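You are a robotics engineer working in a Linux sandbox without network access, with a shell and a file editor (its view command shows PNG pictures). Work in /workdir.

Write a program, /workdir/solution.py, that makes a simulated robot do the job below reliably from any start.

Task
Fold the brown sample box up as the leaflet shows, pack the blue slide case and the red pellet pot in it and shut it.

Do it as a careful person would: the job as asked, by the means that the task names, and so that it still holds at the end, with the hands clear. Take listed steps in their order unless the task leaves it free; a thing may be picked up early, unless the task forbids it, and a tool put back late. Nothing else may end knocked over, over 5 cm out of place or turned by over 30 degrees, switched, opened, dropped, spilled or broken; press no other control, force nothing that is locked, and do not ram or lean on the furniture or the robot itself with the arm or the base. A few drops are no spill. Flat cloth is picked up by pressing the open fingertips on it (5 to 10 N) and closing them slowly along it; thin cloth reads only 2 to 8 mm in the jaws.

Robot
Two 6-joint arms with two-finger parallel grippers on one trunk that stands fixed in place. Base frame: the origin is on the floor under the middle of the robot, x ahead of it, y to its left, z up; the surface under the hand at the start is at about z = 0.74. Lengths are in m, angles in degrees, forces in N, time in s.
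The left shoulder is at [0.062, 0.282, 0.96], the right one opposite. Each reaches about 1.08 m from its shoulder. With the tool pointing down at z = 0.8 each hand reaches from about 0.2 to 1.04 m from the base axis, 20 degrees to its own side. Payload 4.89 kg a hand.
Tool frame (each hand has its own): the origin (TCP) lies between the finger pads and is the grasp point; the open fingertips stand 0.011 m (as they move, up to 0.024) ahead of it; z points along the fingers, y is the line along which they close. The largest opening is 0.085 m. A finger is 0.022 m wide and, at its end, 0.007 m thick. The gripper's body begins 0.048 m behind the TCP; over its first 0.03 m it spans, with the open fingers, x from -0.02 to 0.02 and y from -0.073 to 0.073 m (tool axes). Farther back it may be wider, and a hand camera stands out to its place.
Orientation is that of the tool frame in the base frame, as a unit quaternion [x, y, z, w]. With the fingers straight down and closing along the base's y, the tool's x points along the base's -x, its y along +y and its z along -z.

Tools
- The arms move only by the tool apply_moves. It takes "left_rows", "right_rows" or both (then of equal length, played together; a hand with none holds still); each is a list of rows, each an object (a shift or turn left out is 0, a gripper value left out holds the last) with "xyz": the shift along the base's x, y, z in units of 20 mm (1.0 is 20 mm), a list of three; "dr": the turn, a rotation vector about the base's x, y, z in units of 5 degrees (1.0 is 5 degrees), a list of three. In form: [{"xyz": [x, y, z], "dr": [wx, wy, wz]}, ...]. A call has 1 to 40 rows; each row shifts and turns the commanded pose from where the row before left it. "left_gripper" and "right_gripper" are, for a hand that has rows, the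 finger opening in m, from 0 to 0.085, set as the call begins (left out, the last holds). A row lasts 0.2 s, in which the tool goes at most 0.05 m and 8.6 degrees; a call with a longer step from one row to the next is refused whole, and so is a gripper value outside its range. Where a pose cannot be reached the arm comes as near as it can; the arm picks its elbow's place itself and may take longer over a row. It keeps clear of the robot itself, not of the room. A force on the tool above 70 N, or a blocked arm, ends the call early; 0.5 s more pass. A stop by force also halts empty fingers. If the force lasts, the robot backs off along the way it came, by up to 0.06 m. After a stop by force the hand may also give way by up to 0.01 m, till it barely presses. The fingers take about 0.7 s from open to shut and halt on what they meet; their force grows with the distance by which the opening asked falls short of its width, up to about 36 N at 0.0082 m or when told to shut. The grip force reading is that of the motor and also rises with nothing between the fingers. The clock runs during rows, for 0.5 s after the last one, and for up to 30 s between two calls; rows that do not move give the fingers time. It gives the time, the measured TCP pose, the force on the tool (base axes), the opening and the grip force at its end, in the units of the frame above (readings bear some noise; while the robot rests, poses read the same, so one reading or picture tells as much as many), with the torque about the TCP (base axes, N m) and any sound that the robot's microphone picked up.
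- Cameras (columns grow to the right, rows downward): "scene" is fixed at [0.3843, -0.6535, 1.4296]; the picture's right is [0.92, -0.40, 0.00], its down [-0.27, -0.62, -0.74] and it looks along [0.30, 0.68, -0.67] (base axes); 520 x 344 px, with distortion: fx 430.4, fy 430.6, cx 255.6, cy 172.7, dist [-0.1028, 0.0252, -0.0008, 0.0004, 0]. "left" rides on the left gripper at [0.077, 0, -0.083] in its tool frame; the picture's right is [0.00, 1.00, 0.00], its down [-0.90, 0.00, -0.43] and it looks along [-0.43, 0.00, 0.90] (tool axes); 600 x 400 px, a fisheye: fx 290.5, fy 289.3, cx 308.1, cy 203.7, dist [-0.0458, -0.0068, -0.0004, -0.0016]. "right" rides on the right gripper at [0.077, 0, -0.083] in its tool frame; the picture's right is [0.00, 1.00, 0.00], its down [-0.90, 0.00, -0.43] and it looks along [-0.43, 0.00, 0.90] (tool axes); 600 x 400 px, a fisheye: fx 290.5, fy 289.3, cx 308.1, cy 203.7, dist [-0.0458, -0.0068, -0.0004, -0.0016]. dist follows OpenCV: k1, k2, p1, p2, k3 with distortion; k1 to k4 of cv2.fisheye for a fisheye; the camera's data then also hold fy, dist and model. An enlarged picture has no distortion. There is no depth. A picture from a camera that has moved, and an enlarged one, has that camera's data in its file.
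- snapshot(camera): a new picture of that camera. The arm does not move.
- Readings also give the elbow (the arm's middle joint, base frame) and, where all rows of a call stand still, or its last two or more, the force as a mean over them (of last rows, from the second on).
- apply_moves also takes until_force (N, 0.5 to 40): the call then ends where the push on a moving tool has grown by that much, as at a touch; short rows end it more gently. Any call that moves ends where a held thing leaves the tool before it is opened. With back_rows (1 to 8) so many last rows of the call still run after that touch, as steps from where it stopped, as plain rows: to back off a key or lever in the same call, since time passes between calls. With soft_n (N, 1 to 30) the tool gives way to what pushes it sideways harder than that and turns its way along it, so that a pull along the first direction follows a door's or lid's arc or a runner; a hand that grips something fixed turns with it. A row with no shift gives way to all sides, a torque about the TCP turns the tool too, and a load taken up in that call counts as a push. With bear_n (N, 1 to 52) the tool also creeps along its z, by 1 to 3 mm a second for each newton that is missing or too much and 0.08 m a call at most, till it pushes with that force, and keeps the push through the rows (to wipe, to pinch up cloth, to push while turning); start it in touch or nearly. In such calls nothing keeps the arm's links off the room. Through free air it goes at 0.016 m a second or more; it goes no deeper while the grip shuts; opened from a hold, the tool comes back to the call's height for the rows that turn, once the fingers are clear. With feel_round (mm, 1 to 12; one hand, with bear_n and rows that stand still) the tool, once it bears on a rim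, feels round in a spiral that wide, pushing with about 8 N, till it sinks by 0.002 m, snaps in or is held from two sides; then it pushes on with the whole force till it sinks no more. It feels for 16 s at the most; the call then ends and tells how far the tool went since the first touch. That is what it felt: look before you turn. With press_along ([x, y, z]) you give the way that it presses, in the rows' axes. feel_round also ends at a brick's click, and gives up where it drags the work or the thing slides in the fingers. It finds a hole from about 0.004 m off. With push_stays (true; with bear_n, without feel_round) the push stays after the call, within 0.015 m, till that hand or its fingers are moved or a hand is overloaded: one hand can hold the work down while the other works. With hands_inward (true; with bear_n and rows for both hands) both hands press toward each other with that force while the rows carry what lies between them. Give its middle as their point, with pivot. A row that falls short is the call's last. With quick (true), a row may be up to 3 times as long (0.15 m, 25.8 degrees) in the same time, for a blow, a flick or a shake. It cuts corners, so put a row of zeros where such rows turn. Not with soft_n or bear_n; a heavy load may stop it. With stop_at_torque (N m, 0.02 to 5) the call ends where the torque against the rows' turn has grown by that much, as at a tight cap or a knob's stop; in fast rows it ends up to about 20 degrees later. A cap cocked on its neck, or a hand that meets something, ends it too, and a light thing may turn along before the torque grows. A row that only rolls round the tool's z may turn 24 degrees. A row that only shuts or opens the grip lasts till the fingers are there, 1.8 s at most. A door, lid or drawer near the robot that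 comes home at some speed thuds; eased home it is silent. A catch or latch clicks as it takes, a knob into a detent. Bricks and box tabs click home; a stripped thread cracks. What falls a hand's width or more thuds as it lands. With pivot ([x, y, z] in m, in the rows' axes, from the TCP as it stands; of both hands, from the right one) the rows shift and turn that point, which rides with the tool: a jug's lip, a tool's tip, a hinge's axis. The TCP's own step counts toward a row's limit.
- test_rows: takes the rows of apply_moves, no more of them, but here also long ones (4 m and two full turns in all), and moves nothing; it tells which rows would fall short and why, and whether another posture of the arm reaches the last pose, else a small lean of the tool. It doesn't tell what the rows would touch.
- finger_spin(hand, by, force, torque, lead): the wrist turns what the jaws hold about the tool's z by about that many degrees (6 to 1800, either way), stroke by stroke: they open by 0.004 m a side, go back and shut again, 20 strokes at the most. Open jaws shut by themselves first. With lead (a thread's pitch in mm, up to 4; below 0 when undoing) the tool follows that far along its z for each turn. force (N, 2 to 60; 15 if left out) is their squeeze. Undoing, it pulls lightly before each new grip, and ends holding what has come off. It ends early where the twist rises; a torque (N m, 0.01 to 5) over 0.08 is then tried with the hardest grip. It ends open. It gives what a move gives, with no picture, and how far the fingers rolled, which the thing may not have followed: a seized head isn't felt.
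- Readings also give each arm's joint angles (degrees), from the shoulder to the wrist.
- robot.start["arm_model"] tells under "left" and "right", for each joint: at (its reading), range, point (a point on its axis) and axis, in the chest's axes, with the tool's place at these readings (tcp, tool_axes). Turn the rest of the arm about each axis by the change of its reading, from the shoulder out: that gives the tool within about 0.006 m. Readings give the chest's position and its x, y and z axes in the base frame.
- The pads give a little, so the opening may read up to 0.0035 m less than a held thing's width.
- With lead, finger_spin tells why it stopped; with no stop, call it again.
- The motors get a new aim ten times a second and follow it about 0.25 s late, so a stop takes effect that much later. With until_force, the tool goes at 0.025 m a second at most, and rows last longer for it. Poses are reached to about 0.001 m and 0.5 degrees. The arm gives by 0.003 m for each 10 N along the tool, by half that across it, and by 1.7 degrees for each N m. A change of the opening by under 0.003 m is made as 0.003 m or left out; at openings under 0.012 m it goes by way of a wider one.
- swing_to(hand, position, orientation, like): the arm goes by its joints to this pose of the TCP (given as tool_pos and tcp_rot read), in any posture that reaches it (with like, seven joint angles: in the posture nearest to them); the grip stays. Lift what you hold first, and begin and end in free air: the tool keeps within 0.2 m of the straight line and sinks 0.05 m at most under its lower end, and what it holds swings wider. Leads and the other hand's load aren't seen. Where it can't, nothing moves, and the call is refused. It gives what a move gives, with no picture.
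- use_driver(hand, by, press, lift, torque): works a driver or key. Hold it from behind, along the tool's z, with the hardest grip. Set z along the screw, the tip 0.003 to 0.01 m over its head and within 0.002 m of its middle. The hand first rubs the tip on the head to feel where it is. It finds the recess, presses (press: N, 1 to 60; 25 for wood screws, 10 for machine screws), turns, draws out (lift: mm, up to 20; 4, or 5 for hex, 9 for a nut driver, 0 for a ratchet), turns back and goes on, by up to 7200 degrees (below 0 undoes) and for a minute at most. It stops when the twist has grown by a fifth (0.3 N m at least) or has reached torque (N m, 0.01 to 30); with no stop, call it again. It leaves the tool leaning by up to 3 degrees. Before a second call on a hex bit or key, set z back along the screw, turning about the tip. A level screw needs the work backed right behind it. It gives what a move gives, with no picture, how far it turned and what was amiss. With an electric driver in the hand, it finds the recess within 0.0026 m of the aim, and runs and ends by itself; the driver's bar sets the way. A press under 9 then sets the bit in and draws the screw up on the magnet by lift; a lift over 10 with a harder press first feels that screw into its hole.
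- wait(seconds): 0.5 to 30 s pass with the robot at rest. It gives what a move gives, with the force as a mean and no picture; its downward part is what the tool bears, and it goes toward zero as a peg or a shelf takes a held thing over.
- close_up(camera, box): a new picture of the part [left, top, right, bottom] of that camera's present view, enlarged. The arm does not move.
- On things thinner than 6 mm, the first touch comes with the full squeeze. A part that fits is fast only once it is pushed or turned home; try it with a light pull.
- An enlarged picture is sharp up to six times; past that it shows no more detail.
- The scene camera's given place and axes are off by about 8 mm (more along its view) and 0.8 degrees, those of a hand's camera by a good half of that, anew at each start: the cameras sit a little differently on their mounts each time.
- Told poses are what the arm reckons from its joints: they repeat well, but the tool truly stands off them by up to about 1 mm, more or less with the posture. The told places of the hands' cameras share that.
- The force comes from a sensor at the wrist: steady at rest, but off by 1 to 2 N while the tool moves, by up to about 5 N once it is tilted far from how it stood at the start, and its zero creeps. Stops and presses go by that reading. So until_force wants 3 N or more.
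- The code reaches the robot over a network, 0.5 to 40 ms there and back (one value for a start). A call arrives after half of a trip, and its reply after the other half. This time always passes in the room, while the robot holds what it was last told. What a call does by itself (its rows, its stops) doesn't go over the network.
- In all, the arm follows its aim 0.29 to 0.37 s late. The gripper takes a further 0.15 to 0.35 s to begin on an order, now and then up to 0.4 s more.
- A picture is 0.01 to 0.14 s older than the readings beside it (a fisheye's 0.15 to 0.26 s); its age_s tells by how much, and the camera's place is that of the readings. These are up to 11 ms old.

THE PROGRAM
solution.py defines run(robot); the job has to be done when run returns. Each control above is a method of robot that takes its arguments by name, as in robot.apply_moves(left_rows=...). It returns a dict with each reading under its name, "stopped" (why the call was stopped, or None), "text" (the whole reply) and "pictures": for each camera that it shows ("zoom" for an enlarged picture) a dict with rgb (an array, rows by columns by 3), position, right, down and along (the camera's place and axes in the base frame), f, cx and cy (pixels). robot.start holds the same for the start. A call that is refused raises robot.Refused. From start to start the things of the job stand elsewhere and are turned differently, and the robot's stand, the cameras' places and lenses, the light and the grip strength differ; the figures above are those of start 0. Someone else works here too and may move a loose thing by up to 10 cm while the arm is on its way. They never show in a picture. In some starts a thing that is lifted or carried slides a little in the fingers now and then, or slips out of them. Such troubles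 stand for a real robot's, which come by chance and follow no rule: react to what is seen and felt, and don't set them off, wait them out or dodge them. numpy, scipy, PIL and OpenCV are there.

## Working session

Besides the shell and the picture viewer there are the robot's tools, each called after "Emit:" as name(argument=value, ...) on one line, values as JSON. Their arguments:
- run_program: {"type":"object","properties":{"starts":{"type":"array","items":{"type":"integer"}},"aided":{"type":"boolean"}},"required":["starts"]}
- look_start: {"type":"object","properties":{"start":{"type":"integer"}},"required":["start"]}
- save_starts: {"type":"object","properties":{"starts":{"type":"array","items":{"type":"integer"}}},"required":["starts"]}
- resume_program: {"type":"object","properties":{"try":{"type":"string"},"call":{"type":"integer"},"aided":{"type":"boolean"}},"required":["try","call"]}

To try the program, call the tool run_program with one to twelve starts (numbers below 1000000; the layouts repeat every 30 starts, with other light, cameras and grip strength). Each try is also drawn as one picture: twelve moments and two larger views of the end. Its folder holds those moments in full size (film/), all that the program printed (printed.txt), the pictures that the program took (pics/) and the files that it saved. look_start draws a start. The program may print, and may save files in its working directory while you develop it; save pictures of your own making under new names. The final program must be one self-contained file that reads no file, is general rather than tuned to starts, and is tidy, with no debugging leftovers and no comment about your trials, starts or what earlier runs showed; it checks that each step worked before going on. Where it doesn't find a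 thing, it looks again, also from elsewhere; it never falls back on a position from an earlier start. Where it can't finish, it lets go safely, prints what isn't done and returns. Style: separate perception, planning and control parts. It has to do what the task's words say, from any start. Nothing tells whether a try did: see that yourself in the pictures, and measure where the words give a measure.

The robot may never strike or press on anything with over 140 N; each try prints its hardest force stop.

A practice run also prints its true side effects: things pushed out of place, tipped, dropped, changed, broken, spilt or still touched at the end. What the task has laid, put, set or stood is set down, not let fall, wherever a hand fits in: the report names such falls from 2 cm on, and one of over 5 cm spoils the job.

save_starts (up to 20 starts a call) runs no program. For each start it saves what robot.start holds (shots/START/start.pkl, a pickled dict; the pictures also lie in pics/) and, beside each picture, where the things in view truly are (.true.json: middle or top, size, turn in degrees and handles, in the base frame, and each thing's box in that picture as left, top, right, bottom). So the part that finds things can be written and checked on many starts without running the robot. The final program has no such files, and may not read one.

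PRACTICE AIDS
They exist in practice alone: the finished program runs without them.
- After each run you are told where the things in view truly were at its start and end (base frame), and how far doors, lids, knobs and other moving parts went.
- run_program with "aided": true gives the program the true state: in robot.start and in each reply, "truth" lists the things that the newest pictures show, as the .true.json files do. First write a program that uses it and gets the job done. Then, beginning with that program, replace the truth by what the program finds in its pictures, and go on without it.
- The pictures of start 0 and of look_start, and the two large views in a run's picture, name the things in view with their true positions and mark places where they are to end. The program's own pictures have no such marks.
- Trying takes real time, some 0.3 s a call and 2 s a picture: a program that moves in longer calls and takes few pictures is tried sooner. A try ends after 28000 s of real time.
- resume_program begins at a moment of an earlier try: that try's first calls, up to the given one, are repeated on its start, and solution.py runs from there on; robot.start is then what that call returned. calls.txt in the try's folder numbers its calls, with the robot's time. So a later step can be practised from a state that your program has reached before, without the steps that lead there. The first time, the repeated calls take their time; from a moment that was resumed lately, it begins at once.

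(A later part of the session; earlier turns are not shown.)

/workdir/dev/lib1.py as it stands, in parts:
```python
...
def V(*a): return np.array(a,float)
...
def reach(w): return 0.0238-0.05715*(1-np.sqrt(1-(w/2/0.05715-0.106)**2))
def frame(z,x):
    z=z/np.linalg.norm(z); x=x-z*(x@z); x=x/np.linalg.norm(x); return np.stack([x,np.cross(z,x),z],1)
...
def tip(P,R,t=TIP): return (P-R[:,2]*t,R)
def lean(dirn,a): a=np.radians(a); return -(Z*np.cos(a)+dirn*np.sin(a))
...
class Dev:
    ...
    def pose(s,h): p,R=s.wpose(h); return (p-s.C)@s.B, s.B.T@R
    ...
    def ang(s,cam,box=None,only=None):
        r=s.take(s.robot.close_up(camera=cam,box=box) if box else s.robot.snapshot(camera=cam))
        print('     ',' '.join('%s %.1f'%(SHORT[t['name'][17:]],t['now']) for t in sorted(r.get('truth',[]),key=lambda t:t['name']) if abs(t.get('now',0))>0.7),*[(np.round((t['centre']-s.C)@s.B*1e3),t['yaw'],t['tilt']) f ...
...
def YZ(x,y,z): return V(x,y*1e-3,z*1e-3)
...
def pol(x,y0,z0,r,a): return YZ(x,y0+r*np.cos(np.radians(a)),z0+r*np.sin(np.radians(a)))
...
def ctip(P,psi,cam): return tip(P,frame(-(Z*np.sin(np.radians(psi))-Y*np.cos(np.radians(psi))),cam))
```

View /workdir/tmp/a.png

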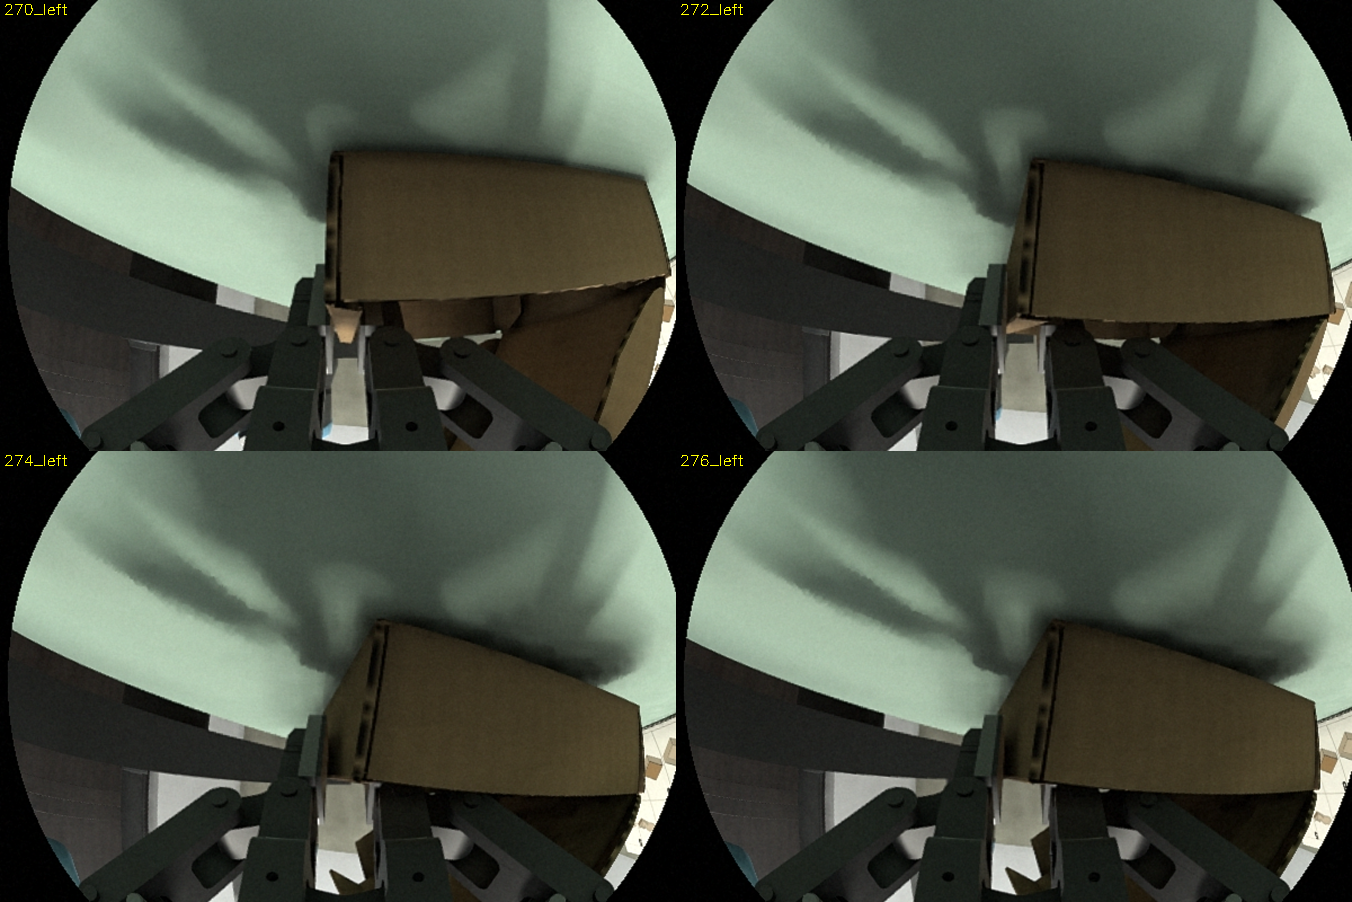

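```bash
cd /workdir; cat > dev/geo.py <<'EOF'
"""offline clearance checker, mm, box frame"""
import numpy as np, cv2, sys
from scipy.spatial import cKDTree
sys.path.insert(0,'/workdir/dev')
from lib1 import *
def rect(x0,x1,y0,y1): return [(x0,y0),(x1,y0),(x1,y1),(x0,y1)]
def mir(p): return [(-x,y) for x,y in p]
WING=[(87,114.5),(97,117),(107,124),(115,135),(120,150),(120,211),(87,224)]
BE=[(94.5,63.2),(131,63.2),(131,92),(121,111.5),(94.5,111.5)]; FE=[(94.5,-63.2),(131,-63.2),(131,-96),(121,-116),(94.5,-116)]
# name: parent, polygon, hinge point, axis
P={'base':(None,rect(-91.5,91.5,-66.5,66.5),None,None),
'RS':('base',rect(91.5,133,-63.5,63.5),(91.5,0),-Y),'LS':('base',rect(-133,-91.5,-63.5,63.5),(-91.5,0),Y),
'RBE':('RS',BE,(0,63.2),X),'LBE':('LS',mir(BE),(0,63.2),X),'RFE':('RS',FE,(0,-63.2),-X),'LFE':('LS',mir(FE),(0,-63.2),-X),
'FW':('base',rect(-93,93,-107.5,-66.5),(0,-66.5),-X),'WT':('FW',rect(-90,90,-114.4,-107.5),(0,-107.5),-X),
'IW':('WT',[(-89.5,-114.4),(89.5,-114.4),(86,-153.5),(68,-153.5),(68,-156.5),(33,-156.5),(33,-153.5),(-33,-153.5),(-33,-156.5),(-68,-156.5),(-68,-153.5),(-86,-153.5)],(0,-114.4),-X),
'BW':('base',rect(-91.5,91.5,66.5,107.8),(0,66.5),X),'LID':('BW',rect(-88,88,107.8,230.6),(0,107.8),X),
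'RW':('LID',WING,(87,0),-Y),'LW':('LID',mir(WING),(-87,0),Y),'FLAP':('LID',[(-82,230.6),(82,230.6),(70,263.5),(-70,263.5)],(0,230.6),X)}
def T(name,ang):
    par,_,h,ax=P[name]
    if par is None: return ang.get('T',(np.eye(3),np.zeros(3)))
    R0,t0=T(par,ang); c=V(*h,1.5); R=Rot.from_rotvec(ax*np.radians(ang.get(name,0))).as_matrix()
    return R0@R,R0@(c-R@c)+t0
_pts={}
def panelpts(name,ang):
    if name not in _pts:
        poly=np.array(P[name][1],np.float32); lo,hi=poly.min(0),poly.max(0)
        g=np.array([(x,y) for x in np.arange(lo[0],hi[0]+1,2.) for y in np.arange(lo[1],hi[1]+1,2.) if cv2.pointPolygonTest(poly,(x,y),False)>=0])
        e=np.vstack([np.linspace(a,b,int(np.linalg.norm(a-b))+2) for a,b in zip(poly,np.roll(poly,-1,0))]); g=np.vstack([g,e])
        _pts[name]=np.c_[g,np.full(len(g),1.5)]
    R,t=T(name,ang); return _pts[name]@R.T+t
def bx(x,y,z,s=2.5):
    a=[np.linspace(*r,max(2,int(abs(r[1]-r[0])/s)+1)) for r in (x,y,z)]; g=np.stack(np.meshgrid(*a,indexing='ij'),-1)
    m=np.ones(g.shape[:3],bool); m[1:-1,1:-1,1:-1]=0; return g[m]
def link(a,b,r,xw):
    a,b=V(*a),V(*b); L=np.linalg.norm(b-a); d=(b-a)/L; g=bx((-xw,xw),(-r,r),(-r*.7,L+r*.7))
    return np.c_[g[:,0],a[0]+g[:,2]*d[0]+g[:,1]*d[1],a[1]+g[:,2]*d[1]-g[:,1]*d[0]]
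def cyl(r,z0,z1): return np.array([(q*np.cos(t),q*np.sin(t),z) for z in np.arange(z0,z1+1,4.) for t in np.arange(0,6.28,4/r) for q in ([r] if z<z1-4 else np.arange(r,0,-4))])
def gripper(w):
    w=w*1e3; t=reach(w/1e3)*1e3; h=w/2; q=np.radians(45.8*(1-w/85)); G={}
    drv=(30.6+31.5*np.cos(q)+3.8*np.sin(q),54.9+31.5*np.sin(q)-3.8*np.cos(q)-138.4)
    for s,n in ((1,'+'),(-1,'-')):
        m=V(1,s,1)
        G['pad'+n]=bx((-11,11),(h,h+6.5),(t-37.5,t),1.5)*m; G['holder'+n]=bx((-11,11),(h+6.5,h+13),(t-45,t-6.7),2)*m
        G['knuckle'+n]=np.vstack([link((h+7.5,t-44.5),(h+25.5,t-51),6,13.5),link((h+25.5,t-51),drv,6,13.5),link((h+7.5,t-44.5),(13.2,-77.5),5,19.5),link(drv,(30.6,-83.5),6,13.5)])*m
    G['body']=np.vstack([cyl(40,-150,-78),bx((-20,20),(-30,30),(-78,-63))]); G['extra']=bx((-59,-37),(-20,20),(-122,-85),4); G['cam']=np.vstack([bx((60,94),(-16,16),(-114,-80),4),bx((37,70),(-8,8),(-115,-100),4)]); G['wrist']=cyl(45,-290,-150)
    return G
def place(pose,w): return {k:v@pose[1].T+pose[0]*1e3 for k,v in gripper(w).items()}
def check(ang,hands,lim=8,draw=None,quiet=False):
    "hands: {name:(pose,w)}"
    B={k:panelpts(k,ang) for k in P}; tr={k:cKDTree(v) for k,v in B.items()}; H={n:place(*h) for n,h in hands.items()}; o=[]
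    for n,G in H.items():
        for g,p in G.items():
            for k,t in tr.items():
                d=t.query(p,distance_upper_bound=lim+1.5)[0].min()-1.5
                if d<lim: o.append('%s.%s-%s %.0f'%(n,g,k,d))
            if p[:,2].min()<lim: o.append('%s.%s-table %.0f'%(n,g,p[:,2].min()))
    if len(H)==2:
        (n,a),(m,b)=H.items()
        for g,p in a.items():
            t=cKDTree(p)
            for k,q in b.items():
                d=t.query(q,distance_upper_bound=25)[0].min()
                if d<25: o.append('%s.%s~%s.%s %.0f'%(n,g,m,k,d))
    if not quiet: print('; '.join(o))
    if draw is not None:
        ims=[]
        for ax,rng in (((1,2),(-250,350,-10,330)),((0,2),(-250,250,-10,330))):
            im=np.full((rng[3]-rng[2],rng[1]-rng[0],3),255,np.uint8); im[rng[3]]=0
            for pts,c in [(np.vstack(list(G.values())),c) for G,c in zip(H.values(),((200,120,60),(60,60,200)))]+[(np.vstack(list(B.values())),(30,110,160))]:
                u=(pts[:,ax[0]]-rng[0]).astype(int); v=(rng[3]-pts[:,ax[1]]).astype(int); k=(u>=0)&(u<im.shape[1])&(v>=0)&(v<im.shape[0]); im[v[k],u[k]]=c
            ims.append(im)
        draw.append(np.hstack(ims))
    return o
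def save(d,cols=1):
    while len(d)%cols: d.append(0*d[0])
    cv2.imwrite('/workdir/tmp/a.png',np.vstack([np.hstack(d[i:i+cols]) for i in range(0,len(d),cols)]))
TRAY=dict(LS=89,RS=89,LFE=90,RFE=90,LBE=88,RBE=88,FW=90,WT=85,IW=95)
EOF
cat > tmp/t.py <<'EOF'
import sys; sys.path.insert(0,'dev')
from geo import *
d=[]
C=lambda y0,z0,r,a,psi: ctip(pol(0.02,y0,z0,r,a),psi,X)
L0=tip(YZ(-0.048,-63,27),frame(lean(-X,42),-X))
for lid in (30,45): check(dict(TRAY,BW=88,LID=lid,LW=83,RW=84,FLAP=74),{'L':(L0,0.01)})
for ln in (35,45):
  L=tip(V(-0.0915,-0.04,0.018),frame(lean(-Y,ln),-Y))
  for lid in (30,45,60,68):
    print(ln,lid,end=': ');check(dict(TRAY,BW=88,LID=lid,LW=83,RW=84,FLAP=74),{'L':(L,0.003),'R':(C(66.5,45,100,88+lid-2,90),0)},draw=d if lid==60 else None)
save(d)
EOF
time python3 tmp/t.py
```

```text
L.pad+-LFE 4; L.pad+-FW 7; L.pad+-WT 0; L.pad+-IW 0; L.holder+-WT 7; L.holder+-IW 7; L.knuckle+-LS 1; L.knuckle+-LFE 7; L.knuckle+-WT 3; L.knuckle+-IW 3; L.knuckle+-LW 3; L.pad--LFE 3; L.pad--FW 0; L.pad--WT 0; L.pad--IW 7; L.holder--FW 7; L.holder--WT 7; L.knuckle--LS 6; L.knuckle--LFE 6; L.knuckle--FW 3; L.knuckle--WT 3
L.pad+-LFE 4; L.pad+-FW 7; L.pad+-WT 0; L.pad+-IW 0; L.holder+-WT 7; L.holder+-IW 7; L.knuckle+-LS 1; L.knuckle+-LFE 7; L.knuckle+-WT 3; L.knuckle+-IW 3; L.knuckle+-LW -1; L.pad--LFE 3; L.pad--FW 0; L.pad--WT 0; L.pad--IW 7; L.holder--FW 7; L.holder--WT 7; L.knuckle--LS 6; L.knuckle--LFE 6; L.knuckle--FW 3; L.knuckle--WT 3; L.body-LW 8
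35 30: L.pad+-LS -1; L.pad+-LFE -1; L.pad+-FW -1; L.pad+-WT 2; L.pad+-IW 2; L.holder+-LS 6; L.holder+-LFE 6; L.holder+-FW 5; L.knuckle+-LS 6; L.knuckle+-LFE 7; L.knuckle+-FW 4; L.knuckle+-WT 6; L.pad--LS 0; L.pad--LFE -1; L.pad--FW -1; L.pad--WT -1; L.pad--IW -1; L.holder--LS 7; L.holder--LFE -1; L.holder--FW -1; L.holder--WT -1; L.holder--IW -1; L.knuckle--LS 7; L.knuckle--LFE 3; L.knuckle--FW 0; L.knuckle--WT 0; L.knuckle--IW 4; R.pad+-LID -1; R.pad+-FLAP 4; R.holder+-LID -1; R.holder+-FLAP -1; R.pad--LID 2
35 45: L.pad+-LS -1; L.pad+-LFE -1; L.pad+-FW -1; L.pad+-WT 2; L.pad+-IW 2; L.holder+-LS 6; L.holder+-LFE 6; L.holder+-FW 5; L.knuckle+-LS 6; L.knuckle+-LFE 7; L.knuckle+-FW 4; L.knuckle+-WT 6; L.pad--LS 0; L.pad--LFE -1; L.pad--FW -1; L.pad--WT -1; L.pad--IW -1; L.holder--LS 7; L.holder--LFE -1; L.holder--FW -1; L.holder--WT -1; L.holder--IW -1; L.knuckle--LS 7; L.knuckle--LFE 3; L.knuckle--FW 0; L.knuckle--WT 0; L.knuckle--IW 4; R.pad+-LID -1; R.holder+-LID -0; R.holder+-FLAP 2; R.pad--LID 2
35 60: L.pad+-LS -1; L.pad+-LFE -1; L.pad+-FW -1; L.pad+-WT 2; L.pad+-IW 2; L.holder+-LS 6; L.holder+-LFE 6; L.holder+-FW 5; L.knuckle+-LS 6; L.knuckle+-LFE 7; L.knuckle+-FW 4; L.knuckle+-WT 6; L.pad--LS 0; L.pad--LFE -1; L.pad--FW -1; L.pad--WT -1; L.pad--IW -1; L.holder--LS 7; L.holder--LFE -1; L.holder--FW -1; L.holder--WT -1; L.holder--IW -1; L.knuckle--LS 7; L.knuckle--LFE 3; L.knuckle--FW 0; L.knuckle--WT 0; L.knuckle--IW 4; L.knuckle--FLAP 5; R.pad+-LID -0; R.holder+-LID 2; R.holder+-FLAP 5; R.pad--LID 3
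35 68: L.pad+-LS -1; L.pad+-LFE -1; L.pad+-FW -1; L.pad+-WT 2; L.pad+-IW 2; L.holder+-LS 6; L.holder+-LFE 6; L.holder+-FW 5; L.knuckle+-LS 6; L.knuckle+-LFE 7; L.knuckle+-FW 4; L.knuckle+-WT 6; L.pad--LS 0; L.pad--LFE -1; L.pad--FW -1; L.pad--WT -1; L.pad--IW -1; L.holder--LS 7; L.holder--LFE -1; L.holder--FW -1; L.holder--WT -1; L.holder--IW -1; L.knuckle--LS 7; L.knuckle--LFE 3; L.knuckle--FW 0; L.knuckle--WT 0; L.knuckle--IW 4; L.knuckle--LW 7; L.knuckle--FLAP -1; R.pad+-LID 1; R.holder+-LID 4; R.holder+-FLAP 7; R.pad--LID 3
45 30: L.pad+-base 7; L.pad+-LS -1; L.pad+-LFE -1; L.pad+-FW -1; L.pad+-WT 2; L.pad+-IW 2; L.holder+-LS 6; L.holder+-LFE 6; L.holder+-FW 5; L.knuckle+-LS 6; L.knuckle+-LFE 6; L.knuckle+-FW 4; L.knuckle+-WT 6; L.pad--base 7; L.pad--LS 0; L.pad--LFE -1; L.pad--FW -1; L.pad--WT -1; L.pad--IW -1; L.holder--LS 7; L.holder--LFE -1; L.holder--FW -1; L.holder--WT -1; L.holder--IW -1; L.knuckle--LS 7; L.knuckle--LFE 3; L.knuckle--FW 0; L.knuckle--WT 0; L.knuckle--IW 4; R.pad+-LID -1; R.pad+-FLAP 4; R.holder+-LID -1; R.holder+-FLAP -1; R.pad--LID 2
45 45: L.pad+-base 7; L.pad+-LS -1; L.pad+-LFE -1; L.pad+-FW -1; L.pad+-WT 2; L.pad+-IW 2; L.holder+-LS 6; L.holder+-LFE 6; L.holder+-FW 5; L.knuckle+-LS 6; L.knuckle+-LFE 6; L.knuckle+-FW 4; L.knuckle+-WT 6; L.pad--base 7; L.pad--LS 0; L.pad--LFE -1; L.pad--FW -1; L.pad--WT -1; L.pad--IW -1; L.holder--LS 7; L.holder--LFE -1; L.holder--FW -1; L.holder--WT -1; L.holder--IW -1; L.knuckle--LS 7; L.knuckle--LFE 3; L.knuckle--FW 0; L.knuckle--WT 0; L.knuckle--IW 4; R.pad+-LID -1; R.holder+-LID -0; R.holder+-FLAP 2; R.pad--LID 2
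45 60: L.pad+-base 7; L.pad+-LS -1; L.pad+-LFE -1; L.pad+-FW -1; L.pad+-WT 2; L.pad+-IW 2; L.holder+-LS 6; L.holder+-LFE 6; L.holder+-FW 5; L.knuckle+-LS 6; L.knuckle+-LFE 6; L.knuckle+-FW 4; L.knuckle+-WT 6; L.pad--base 7; L.pad--LS 0; L.pad--LFE -1; L.pad--FW -1; L.pad--WT -1; L.pad--IW -1; L.holder--LS 7; L.holder--LFE -1; L.holder--FW -1; L.holder--WT -1; L.holder--IW -1; L.knuckle--LS 7; L.knuckle--LFE 3; L.knuckle--FW 0; L.knuckle--WT 0; L.knuckle--IW 4; R.pad+-LID -0; R.holder+-LID 2; R.holder+-FLAP 5; R.pad--LID 3
45 68: L.pad+-base 7; L.pad+-LS -1; L.pad+-LFE -1; L.pad+-FW -1; L.pad+-WT 2; L.pad+-IW 2; L.holder+-LS 6; L.holder+-LFE 6; L.holder+-FW 5; L.knuckle+-LS 6; L.knuckle+-LFE 6; L.knuckle+-FW 4; L.knuckle+-WT 6; L.pad--base 7; L.pad--LS 0; L.pad--LFE -1; L.pad--FW -1; L.pad--WT -1; L.pad--IW -1; L.holder--LS 7; L.holder--LFE -1; L.holder--FW -1; L.holder--WT -1; L.holder--IW -1; L.knuckle--LS 7; L.knuckle--LFE 3; L.knuckle--FW 0; L.knuckle--WT 0; L.knuckle--IW 4; L.knuckle--FLAP 2; R.pad+-LID 1; R.holder+-LID 4; R.holder+-FLAP 7; R.pad--LID 3
real	0m1.469s
user	0m1.417s
sys	0m0.119s
```

View /workdir/tmp/a.png

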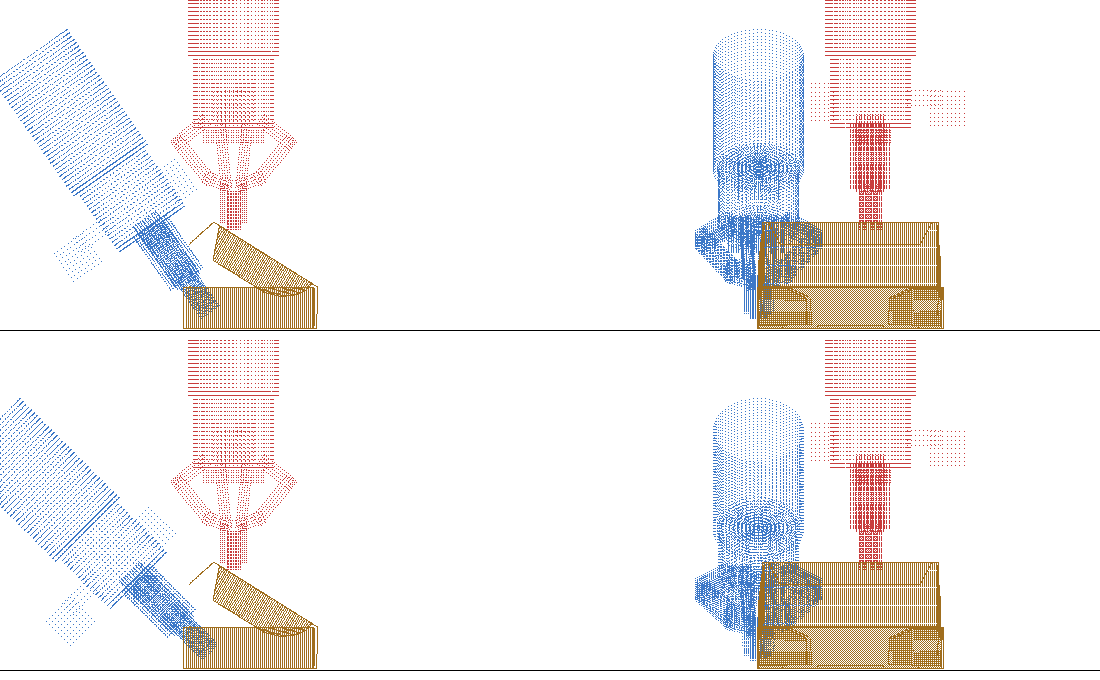

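```bash
cd /workdir; ls; ls dev runs; cat dev/lib1.py
```

```text
dev
pics
runs
shots
solution.py
start0
tmp
dev:
cam.py
e1.py
e2.py
e3.py
e4.py
e5.py
e6.py
e7.py
geo.py
lib0.py
lib1.py
mk.sh
mont.py

runs:
002_start1
003_start1
004_start1
005_start1
006_start1
007_start1
008_start1
009_start1
010_start1
011_start1
012_start1
013_start1
014_start18
015_start1
016_start1
017_start1
018_start1
019_start1
020_start1
021_start1
022_start1
023_start1
024_start1
025_start1
026_start1
027_start1
028_start1
import numpy as np, cv2, time, pickle
from scipy.spatial.transform import Rotation as Rot
np.set_printoptions(precision=4, suppress=True, linewidth=200)
HANDS=('left','right')
def Rz(a): return Rot.from_euler('z',a,degrees=True).as_matrix()
def Rx(a): return Rot.from_euler('x',a,degrees=True).as_matrix()
def Ry(a): return Rot.from_euler('y',a,degrees=True).as_matrix()
def V(*a): return np.array(a,float)
X,Y,Z=np.eye(3)
def reach(w): return 0.0238-0.05715*(1-np.sqrt(1-(w/2/0.05715-0.106)**2))
def frame(z,x):
    z=z/np.linalg.norm(z); x=x-z*(x@z); x=x/np.linalg.norm(x); return np.stack([x,np.cross(z,x),z],1)
TIP=0.0233
def tip(P,R,t=TIP): return (P-R[:,2]*t,R)
def lean(dirn,a): a=np.radians(a); return -(Z*np.cos(a)+dirn*np.sin(a))
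class Hinge:
    def __init__(s,H,u,n,L): s.H,s.u,s.n,s.L=H,u,n,L
    def d(s,th): t=np.radians(th); return np.cos(t)*s.u+np.sin(t)*s.n
    def at(s,r,th,t=0): return s.H+r*s.d(th)+t*s.d(th+90)
    def pad(s,P,psi,w,cam):
        R=frame(-s.d(psi),cam); return (P+s.d(psi)*reach(w)+s.d(psi+90)*w/2,R)
FLAT={'left side':(-.1122,0),'right side':(.1122,0),'front wall':(0,-.087),'back wall':(0,.0872),'lid':(0,.1693),'lid flap':(0,.2469),'left lid wing':(-.102,.1719),'right lid wing':(.102,.1719),'inner wall':(0,-.1346),'wall top':(0,-.1112),'left back ear':(-.112,.0865),'right back ear':(.112,.0865),'left front ear':(-.112,-.0888),'right front ear':(.112,-.0888)}
PIV={'left side':(-.0915,0),'right side':(.0915,0),'front wall':(0,-.0665),'back wall':(0,.0665)}
SHORT={'left side':'LS','right side':'RS','front wall':'FW','back wall':'BW','lid':'LID','lid flap':'FLAP','left lid wing':'LW','right lid wing':'RW','inner wall':'IW','wall top':'WT','left back ear':'LBE','right back ear':'RBE','left front ear':'LFE','right front ear':'RFE'}
class Dev:
    """all poses given in the box frame (s.C,s.B)"""
    def __init__(s,robot):
        s.robot=robot; s.truth={}; s.r={}; s.C=V(0,0,0); s.B=np.eye(3); s.take(robot.start)
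        if 'left_tool_pos' not in s.r: s.take(robot.wait(seconds=0.5))
        s.cmd={h:s.wpose(h) for h in HANDS}; s.scene=None
    def take(s,r):
        s.r.pop('heard',None); s.r.update(r)
        if r.get('pictures'):
          for t in r.get('truth',[]) or []: s.truth[t['name'].replace('brown sample box ','')]=t
        return r
    def wpose(s,h): return np.array(s.r[h+'_tool_pos'],float), Rot.from_quat(s.r[h+'_tcp_rot']).as_matrix()
    def pose(s,h): p,R=s.wpose(h); return (p-s.C)@s.B, s.B.T@R
    def aim(s,h): p,R=s.cmd[h]; return (p-s.C)@s.B, s.B.T@R
    def force(s,h): return np.array(s.r[h+'_wrist_force'],float)@s.B
    def width(s,h): return s.r[h+'_gripper_width']
    def sync(s,h,k=1.0):
        p,R=s.wpose(h); c,Q=s.cmd[h]
        s.cmd[h]=(c+k*(p-c),Rot.from_rotvec(k*Rot.from_matrix(R@Q.T).as_rotvec()).as_matrix()@Q)
    def go(s,left=None,right=None,step=0.04,turn=8,grip={},free=False,**kw):
        if left is None and right is None: return
        paths={h:p for h,p in (('left',left),('right',right)) if p is not None}
        paths={h:([p] if isinstance(p,tuple) else p) for h,p in paths.items()}
        n=max(len(p) for p in paths.values())
        rows={h:[] for h in paths}
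        for i in range(n):
            d={}
            for h,p in paths.items():
                t=p[min(i,len(p)-1)]; t=(s.C+s.B@t[0],s.B@t[1]); c=s.cmd[h]
                d[h]=(t[0]-c[0],np.degrees(Rot.from_matrix(t[1]@c[1].T).as_rotvec())); s.cmd[h]=t
            k=max(1,*[int(np.ceil(max(np.linalg.norm(a)/step,np.linalg.norm(b)/turn)-1e-6)) for a,b in d.values()])
            for h,(a,b) in d.items(): rows[h]+=[{'xyz':list(map(float,a/k/0.02)),'dr':list(map(float,b/k/5))}]*k
        N=len(next(iter(rows.values())))
        for i in range(0,N,40):
            a={h+'_rows':r[i:i+40] for h,r in rows.items()}
            a.update({h+'_gripper':float(g) for h,g in grip.items()})
            r=s.take(s.robot.apply_moves(**a,**kw))
            if r['stopped']:
                print('   stopped:',r['stopped'])
                for h in HANDS: s.sync(h)
                return r
        if r['text'].split('\n')[-1][:10]!='chest axes': print('   NOTE',r['text'].split('chest axes')[1].split('\n',1)[1])
        for h in paths:
            e=s.wpose(h)[0]-s.cmd[h][0]
            if free:
                if np.linalg.norm(e)>0.0015: print('   drift',h,np.round(e*1e3,1))
                s.sync(h,0.7 if np.linalg.norm(e)<0.002 else 1)
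        return r
    def one(s,h,p,w=None,**k): return s.go(**{h:p},grip={} if w is None else {h:w},**k)
    def setbox(s,flat=True):
        b=s.truth['brown sample box']; a=[(0,0)]; w=[b['centre'][:2]]
        for k,v in s.truth.items():
            if flat and k in FLAT: a.append(FLAT[k]); w.append(v['centre'][:2])
            if k in PIV: a.append(PIV[k]); w.append(v['pivot'][:2])
        a=np.array(a)@[1,1j]; w=np.array(w)@[1,1j]
        r=((w-w.mean())*np.conj(a-a.mean())).sum(); r/=abs(r); c=w.mean()-r*a.mean()
        if len(a)<3: r=np.exp(1j*np.radians(b['yaw'])); c=w[0]
        s.C=V(c.real,c.imag,0.74); s.B=Rz(np.degrees(np.angle(r))); print('box',s.C,np.degrees(np.angle(r)))
    def rep(s,tag='',hands=HANDS):
        print(tag,*['%s tip%s F%s w%.1f'%(h[0],np.round((s.pose(h)[0]+s.pose(h)[1][:,2]*reach(s.width(h)))*1e3,1),np.round(s.force(h),1),s.width(h)*1e3) for h in hands])
    def ang(s,cam,box=None,only=None):
        r=s.take(s.robot.close_up(camera=cam,box=box) if box else s.robot.snapshot(camera=cam))
        print('     ',' '.join('%s %.1f'%(SHORT[t['name'][17:]],t['now']) for t in sorted(r.get('truth',[]),key=lambda t:t['name']) if abs(t.get('now',0))>0.7),*[(np.round((t['centre']-s.C)@s.B*1e3),t['yaw'],t['tilt']) for t in r.get('truth',[]) if t['name']=='brown sample box'])
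    def fresh(s,flat=False):
        s.truth={}
        for c in ('scene','left','right'): s.take(s.robot.snapshot(camera=c))
        s.setbox(flat)
def other(h): return HANDS[h=='left']
def out(h): return -X if h=='left' else X
def holdpose(h,x,y,z,tilt=25):
    return tip(V(x,y,z+0.003+0.011*np.sin(np.radians(tilt))),frame(lean(out(h),tilt),out(h)))
def hold(A,h,x,y,N=30,tilt=25):
    A.one(h,[holdpose(h,x,y,0.08,tilt),holdpose(h,x,y,0.008,tilt)],0,free=True); F0=A.force(h)
    A.one(h,holdpose(h,x,y,-N/3000,tilt),step=0.004); F=A.force(h)-F0
    p,R=A.aim(h); A.one(h,(p+V(F[0],F[1],0)/4000,R))
def prelift(A,hand,h,cam,path=None,top=45,N0=12,w=0.085,psi=86):
    P=lambda p: h.pad(p,psi,w,cam)
    A.one(hand,[P(h.at(h.L+0.008,0,0.06)),P(h.at(h.L+0.008,0,0.004))],w,free=True); F0=A.force(hand)
    z=-0.002
    for i in range(5):
        A.one(hand,P(h.at(h.L+0.008,0,z)),step=0.005); f=(A.force(hand)-F0)@h.n
        if f>1.5: break
        z-=0.001
    p,R=A.pose(hand); z0=(p-P(h.at(h.L+0.008,0,-0.0015))[0])@h.n
    d=N0/4500
    for i in range(5):
        A.one(hand,P(h.at(h.L-d,0,z)),step=0.004)
        N=(A.force(hand)-F0)@h.u; print('  N %.1f'%N,end='')
        if N>N0-1.5: break
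        d+=(N0-N)/4500
    A.one(hand,[P(h.at(h.L-d,t,z*0.5-0.00075)) for t in range(5,top+1,5)],step=0.004)
    A.rep('  lifted',[hand])
    A.one(hand,P(h.at(h.L+0.016,top-15,-0.002)),step=0.01)
def push(h,th,w,cam,inset=0.010):
    psi=min(82,max(65,th+5)) if th<130 else 82+(th-130)*0.4
    return h.pad(h.at(h.L,th,-0.0015)-h.d(psi)*inset if th<psi else h.at(h.L-inset,th,-0.0015),psi,w,cam)
def foldflat(A,hand,h,cam,top,dwell=0,w=0.05,N0=12):
    prelift(A,hand,h,cam,N0=N0)
    A.one(hand,[h.pad(h.at(h.L+0.012,0,0.002),65,w,cam)],w,step=0.01)
    A.one(hand,[h.pad(h.at(h.L,0,0.001),65,w,cam)]+[push(h,t,w,cam) for t in np.linspace(25,top,14)],step=0.008); A.rep('  top',[hand]); A.ang(hand)
    if dwell: A.take(A.robot.wait(seconds=dwell))
    A.one(hand,[push(h,t,w,cam) for t in np.linspace(top,top*0.38,8)],step=0.012)
    p,R=A.aim(hand); A.one(hand,[(p+h.u*0.005,R),(p+h.u*0.005+Z*0.06,R)],free=True); A.ang(hand)
def up(A,h,z=0.07):
    p,R=A.aim(h); A.one(h,(p+Z*z,R),free=True)
def ear(A,hand,sy,side,top=165):
    "closed fingers, vertical, narrow side leading"
    sx=out(hand)[0]; s=Hinge(V(sx*0.0915,sy*0.0632,0.0015),sx*X,Z,0.0415)
    def P(th,z):
        a=np.interp(th,[0,60,120,180],[side+8,side+8,side,side-5])
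        e=Hinge(s.at(0.02,a),sy*Y,s.d(a+90),0.05)
        c=e.at(0.033,th,-0.0015-0.008); c[2]=z
        return tip(c,frame(-Z,-Y*0+sx*X))
    p0,R=P(0,0.012); p0=p0+sx*X*0.022
    A.one(hand,[(p0+Z*0.06,R),(p0,R)],0,free=True)
    A.one(hand,[P(t,0.012) for t in np.linspace(0,top,14)],step=0.008); A.rep('  ear',[hand]); A.ang(hand)
    A.one(hand,[P(t,0.012) for t in np.linspace(top,top*0.4,6)],step=0.015)
    up(A,hand,0.06); A.ang(hand)
def box1(A,x=0.4725,y=0.139,yaw=-105.03): A.C=V(x,y,0.74); A.B=Rz(yaw)
def YZ(x,y,z): return V(x,y*1e-3,z*1e-3)
def front1(A,hand,x0):
    cam=out(hand); h=Hinge(V(x0,-0.0665,0.0015),-Y,Z,0.087); w=0.05
    prelift(A,hand,h,cam,top=50,N0=12); A.ang(hand)
    A.one(hand,[h.pad(h.at(h.L+0.012,0,0.006),65,w,cam)],w,step=0.01)
    path=[h.pad(h.at(h.L,0,0.006),65,w,cam)]+[push(h,t,w,cam,0.012) for t in np.linspace(22,95,8)]
    A.one(hand,path,step=0.01); A.rep('  up',[hand]); A.ang(hand)
    P=lambda a,r: h.pad(YZ(x0,-63+r*np.cos(np.radians(a)),43+r*np.sin(np.radians(a))),75,w,cam)
    for As in ((80,65,50,35),(20,5,-10,-25)):
        A.one(hand,[P(a,33) for a in As],step=0.008); A.rep('  over',[hand]); A.ang(hand)
    A.one(hand,[P(a,33) for a in (-10,20,50,80)]+[push(h,t,w,cam,0.012) for t in (90,70,50,35)],step=0.012); A.ang(hand)
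def gripside(A,h,y,z=0.008,cam=-Y):
    sx=out(h)[0]; R=frame(-Z,cam)
    A.one(h,[tip(V(sx*0.097,y,0.08),R),tip(V(sx*0.097,y,z),R)],0.045,free=True)
    A.one(h,[tip(V(sx*0.0915,y,z),R)]*3,0.018); A.one(h,[tip(V(sx*0.0915,y,z),R)]*3,0); A.rep('grip',[h])
def turned(p,R,c,Q): return (c+Q@(p-c),Q@R)
def pol(x,y0,z0,r,a): return YZ(x,y0+r*np.cos(np.radians(a)),z0+r*np.sin(np.radians(a)))
def front1(A,hand,x0):
    o=other(hand); cam=out(hand); h=Hinge(V(x0,-0.0665,0.0015),-Y,Z,0.087); w=0.05
    g=A.aim(o)
    A.go(**{o:turned(*g,V(0,0.0665,0),Rx(-4)),hand:h.pad(h.at(h.L+0.015,0,0.03),65,w,cam)},grip={hand:w})
    A.one(hand,[h.pad(h.at(h.L+0.015,0,0.002),65,w,cam),h.pad(h.at(h.L-0.002,0,0.002),65,w,cam)],step=0.01); A.rep('under'); A.ang(hand)
    A.one(o,(g[0]-Z*0.005,g[1]),step=0.006); A.rep('down')
    P=lambda r,t: h.pad(h.at(r,t),65,w,cam)
    for pts in (((84,8),(80,18),(76,30)),((72,45),(68,60)),((68,75),(70,90))):
        A.one(hand,[P(r/1e3,t) for r,t in pts],step=0.008); A.rep('  up'); A.ang(hand)
    Q=lambda a,r: h.pad(pol(x0,-63,43,r,a),75,w,cam)
    for As in ((80,65,50,35),(20,5,-10,-25)):
        A.one(hand,[Q(a,30) for a in As],step=0.008); A.rep('  over'); A.ang(hand)
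    A.one(hand,[Q(a,30) for a in (-10,20,50,80)]+[P(0.07,t) for t in (90,70,50,35)]+[P(0.1,30)],step=0.012); A.ang(hand)
def straddle(x,Apt,Bpt,cam):
    a=YZ(x,*Apt); b=YZ(x,*Bpt); w=np.linalg.norm(b-a); e=(b-a)/w; z=np.cross(e,X); z=z if z[2]<0 else -z
    return ((a+b)/2-z*reach(w),frame(z,cam)),w
def heard(A):
    t=A.r['text']; 
    for k,v in A.r.items():
        if 'sound' in k or 'heard' in k: print('   SOUND',k,v)
def ctip(P,psi,cam): return tip(P,frame(-(Z*np.sin(np.radians(psi))-Y*np.cos(np.radians(psi))),cam))
```

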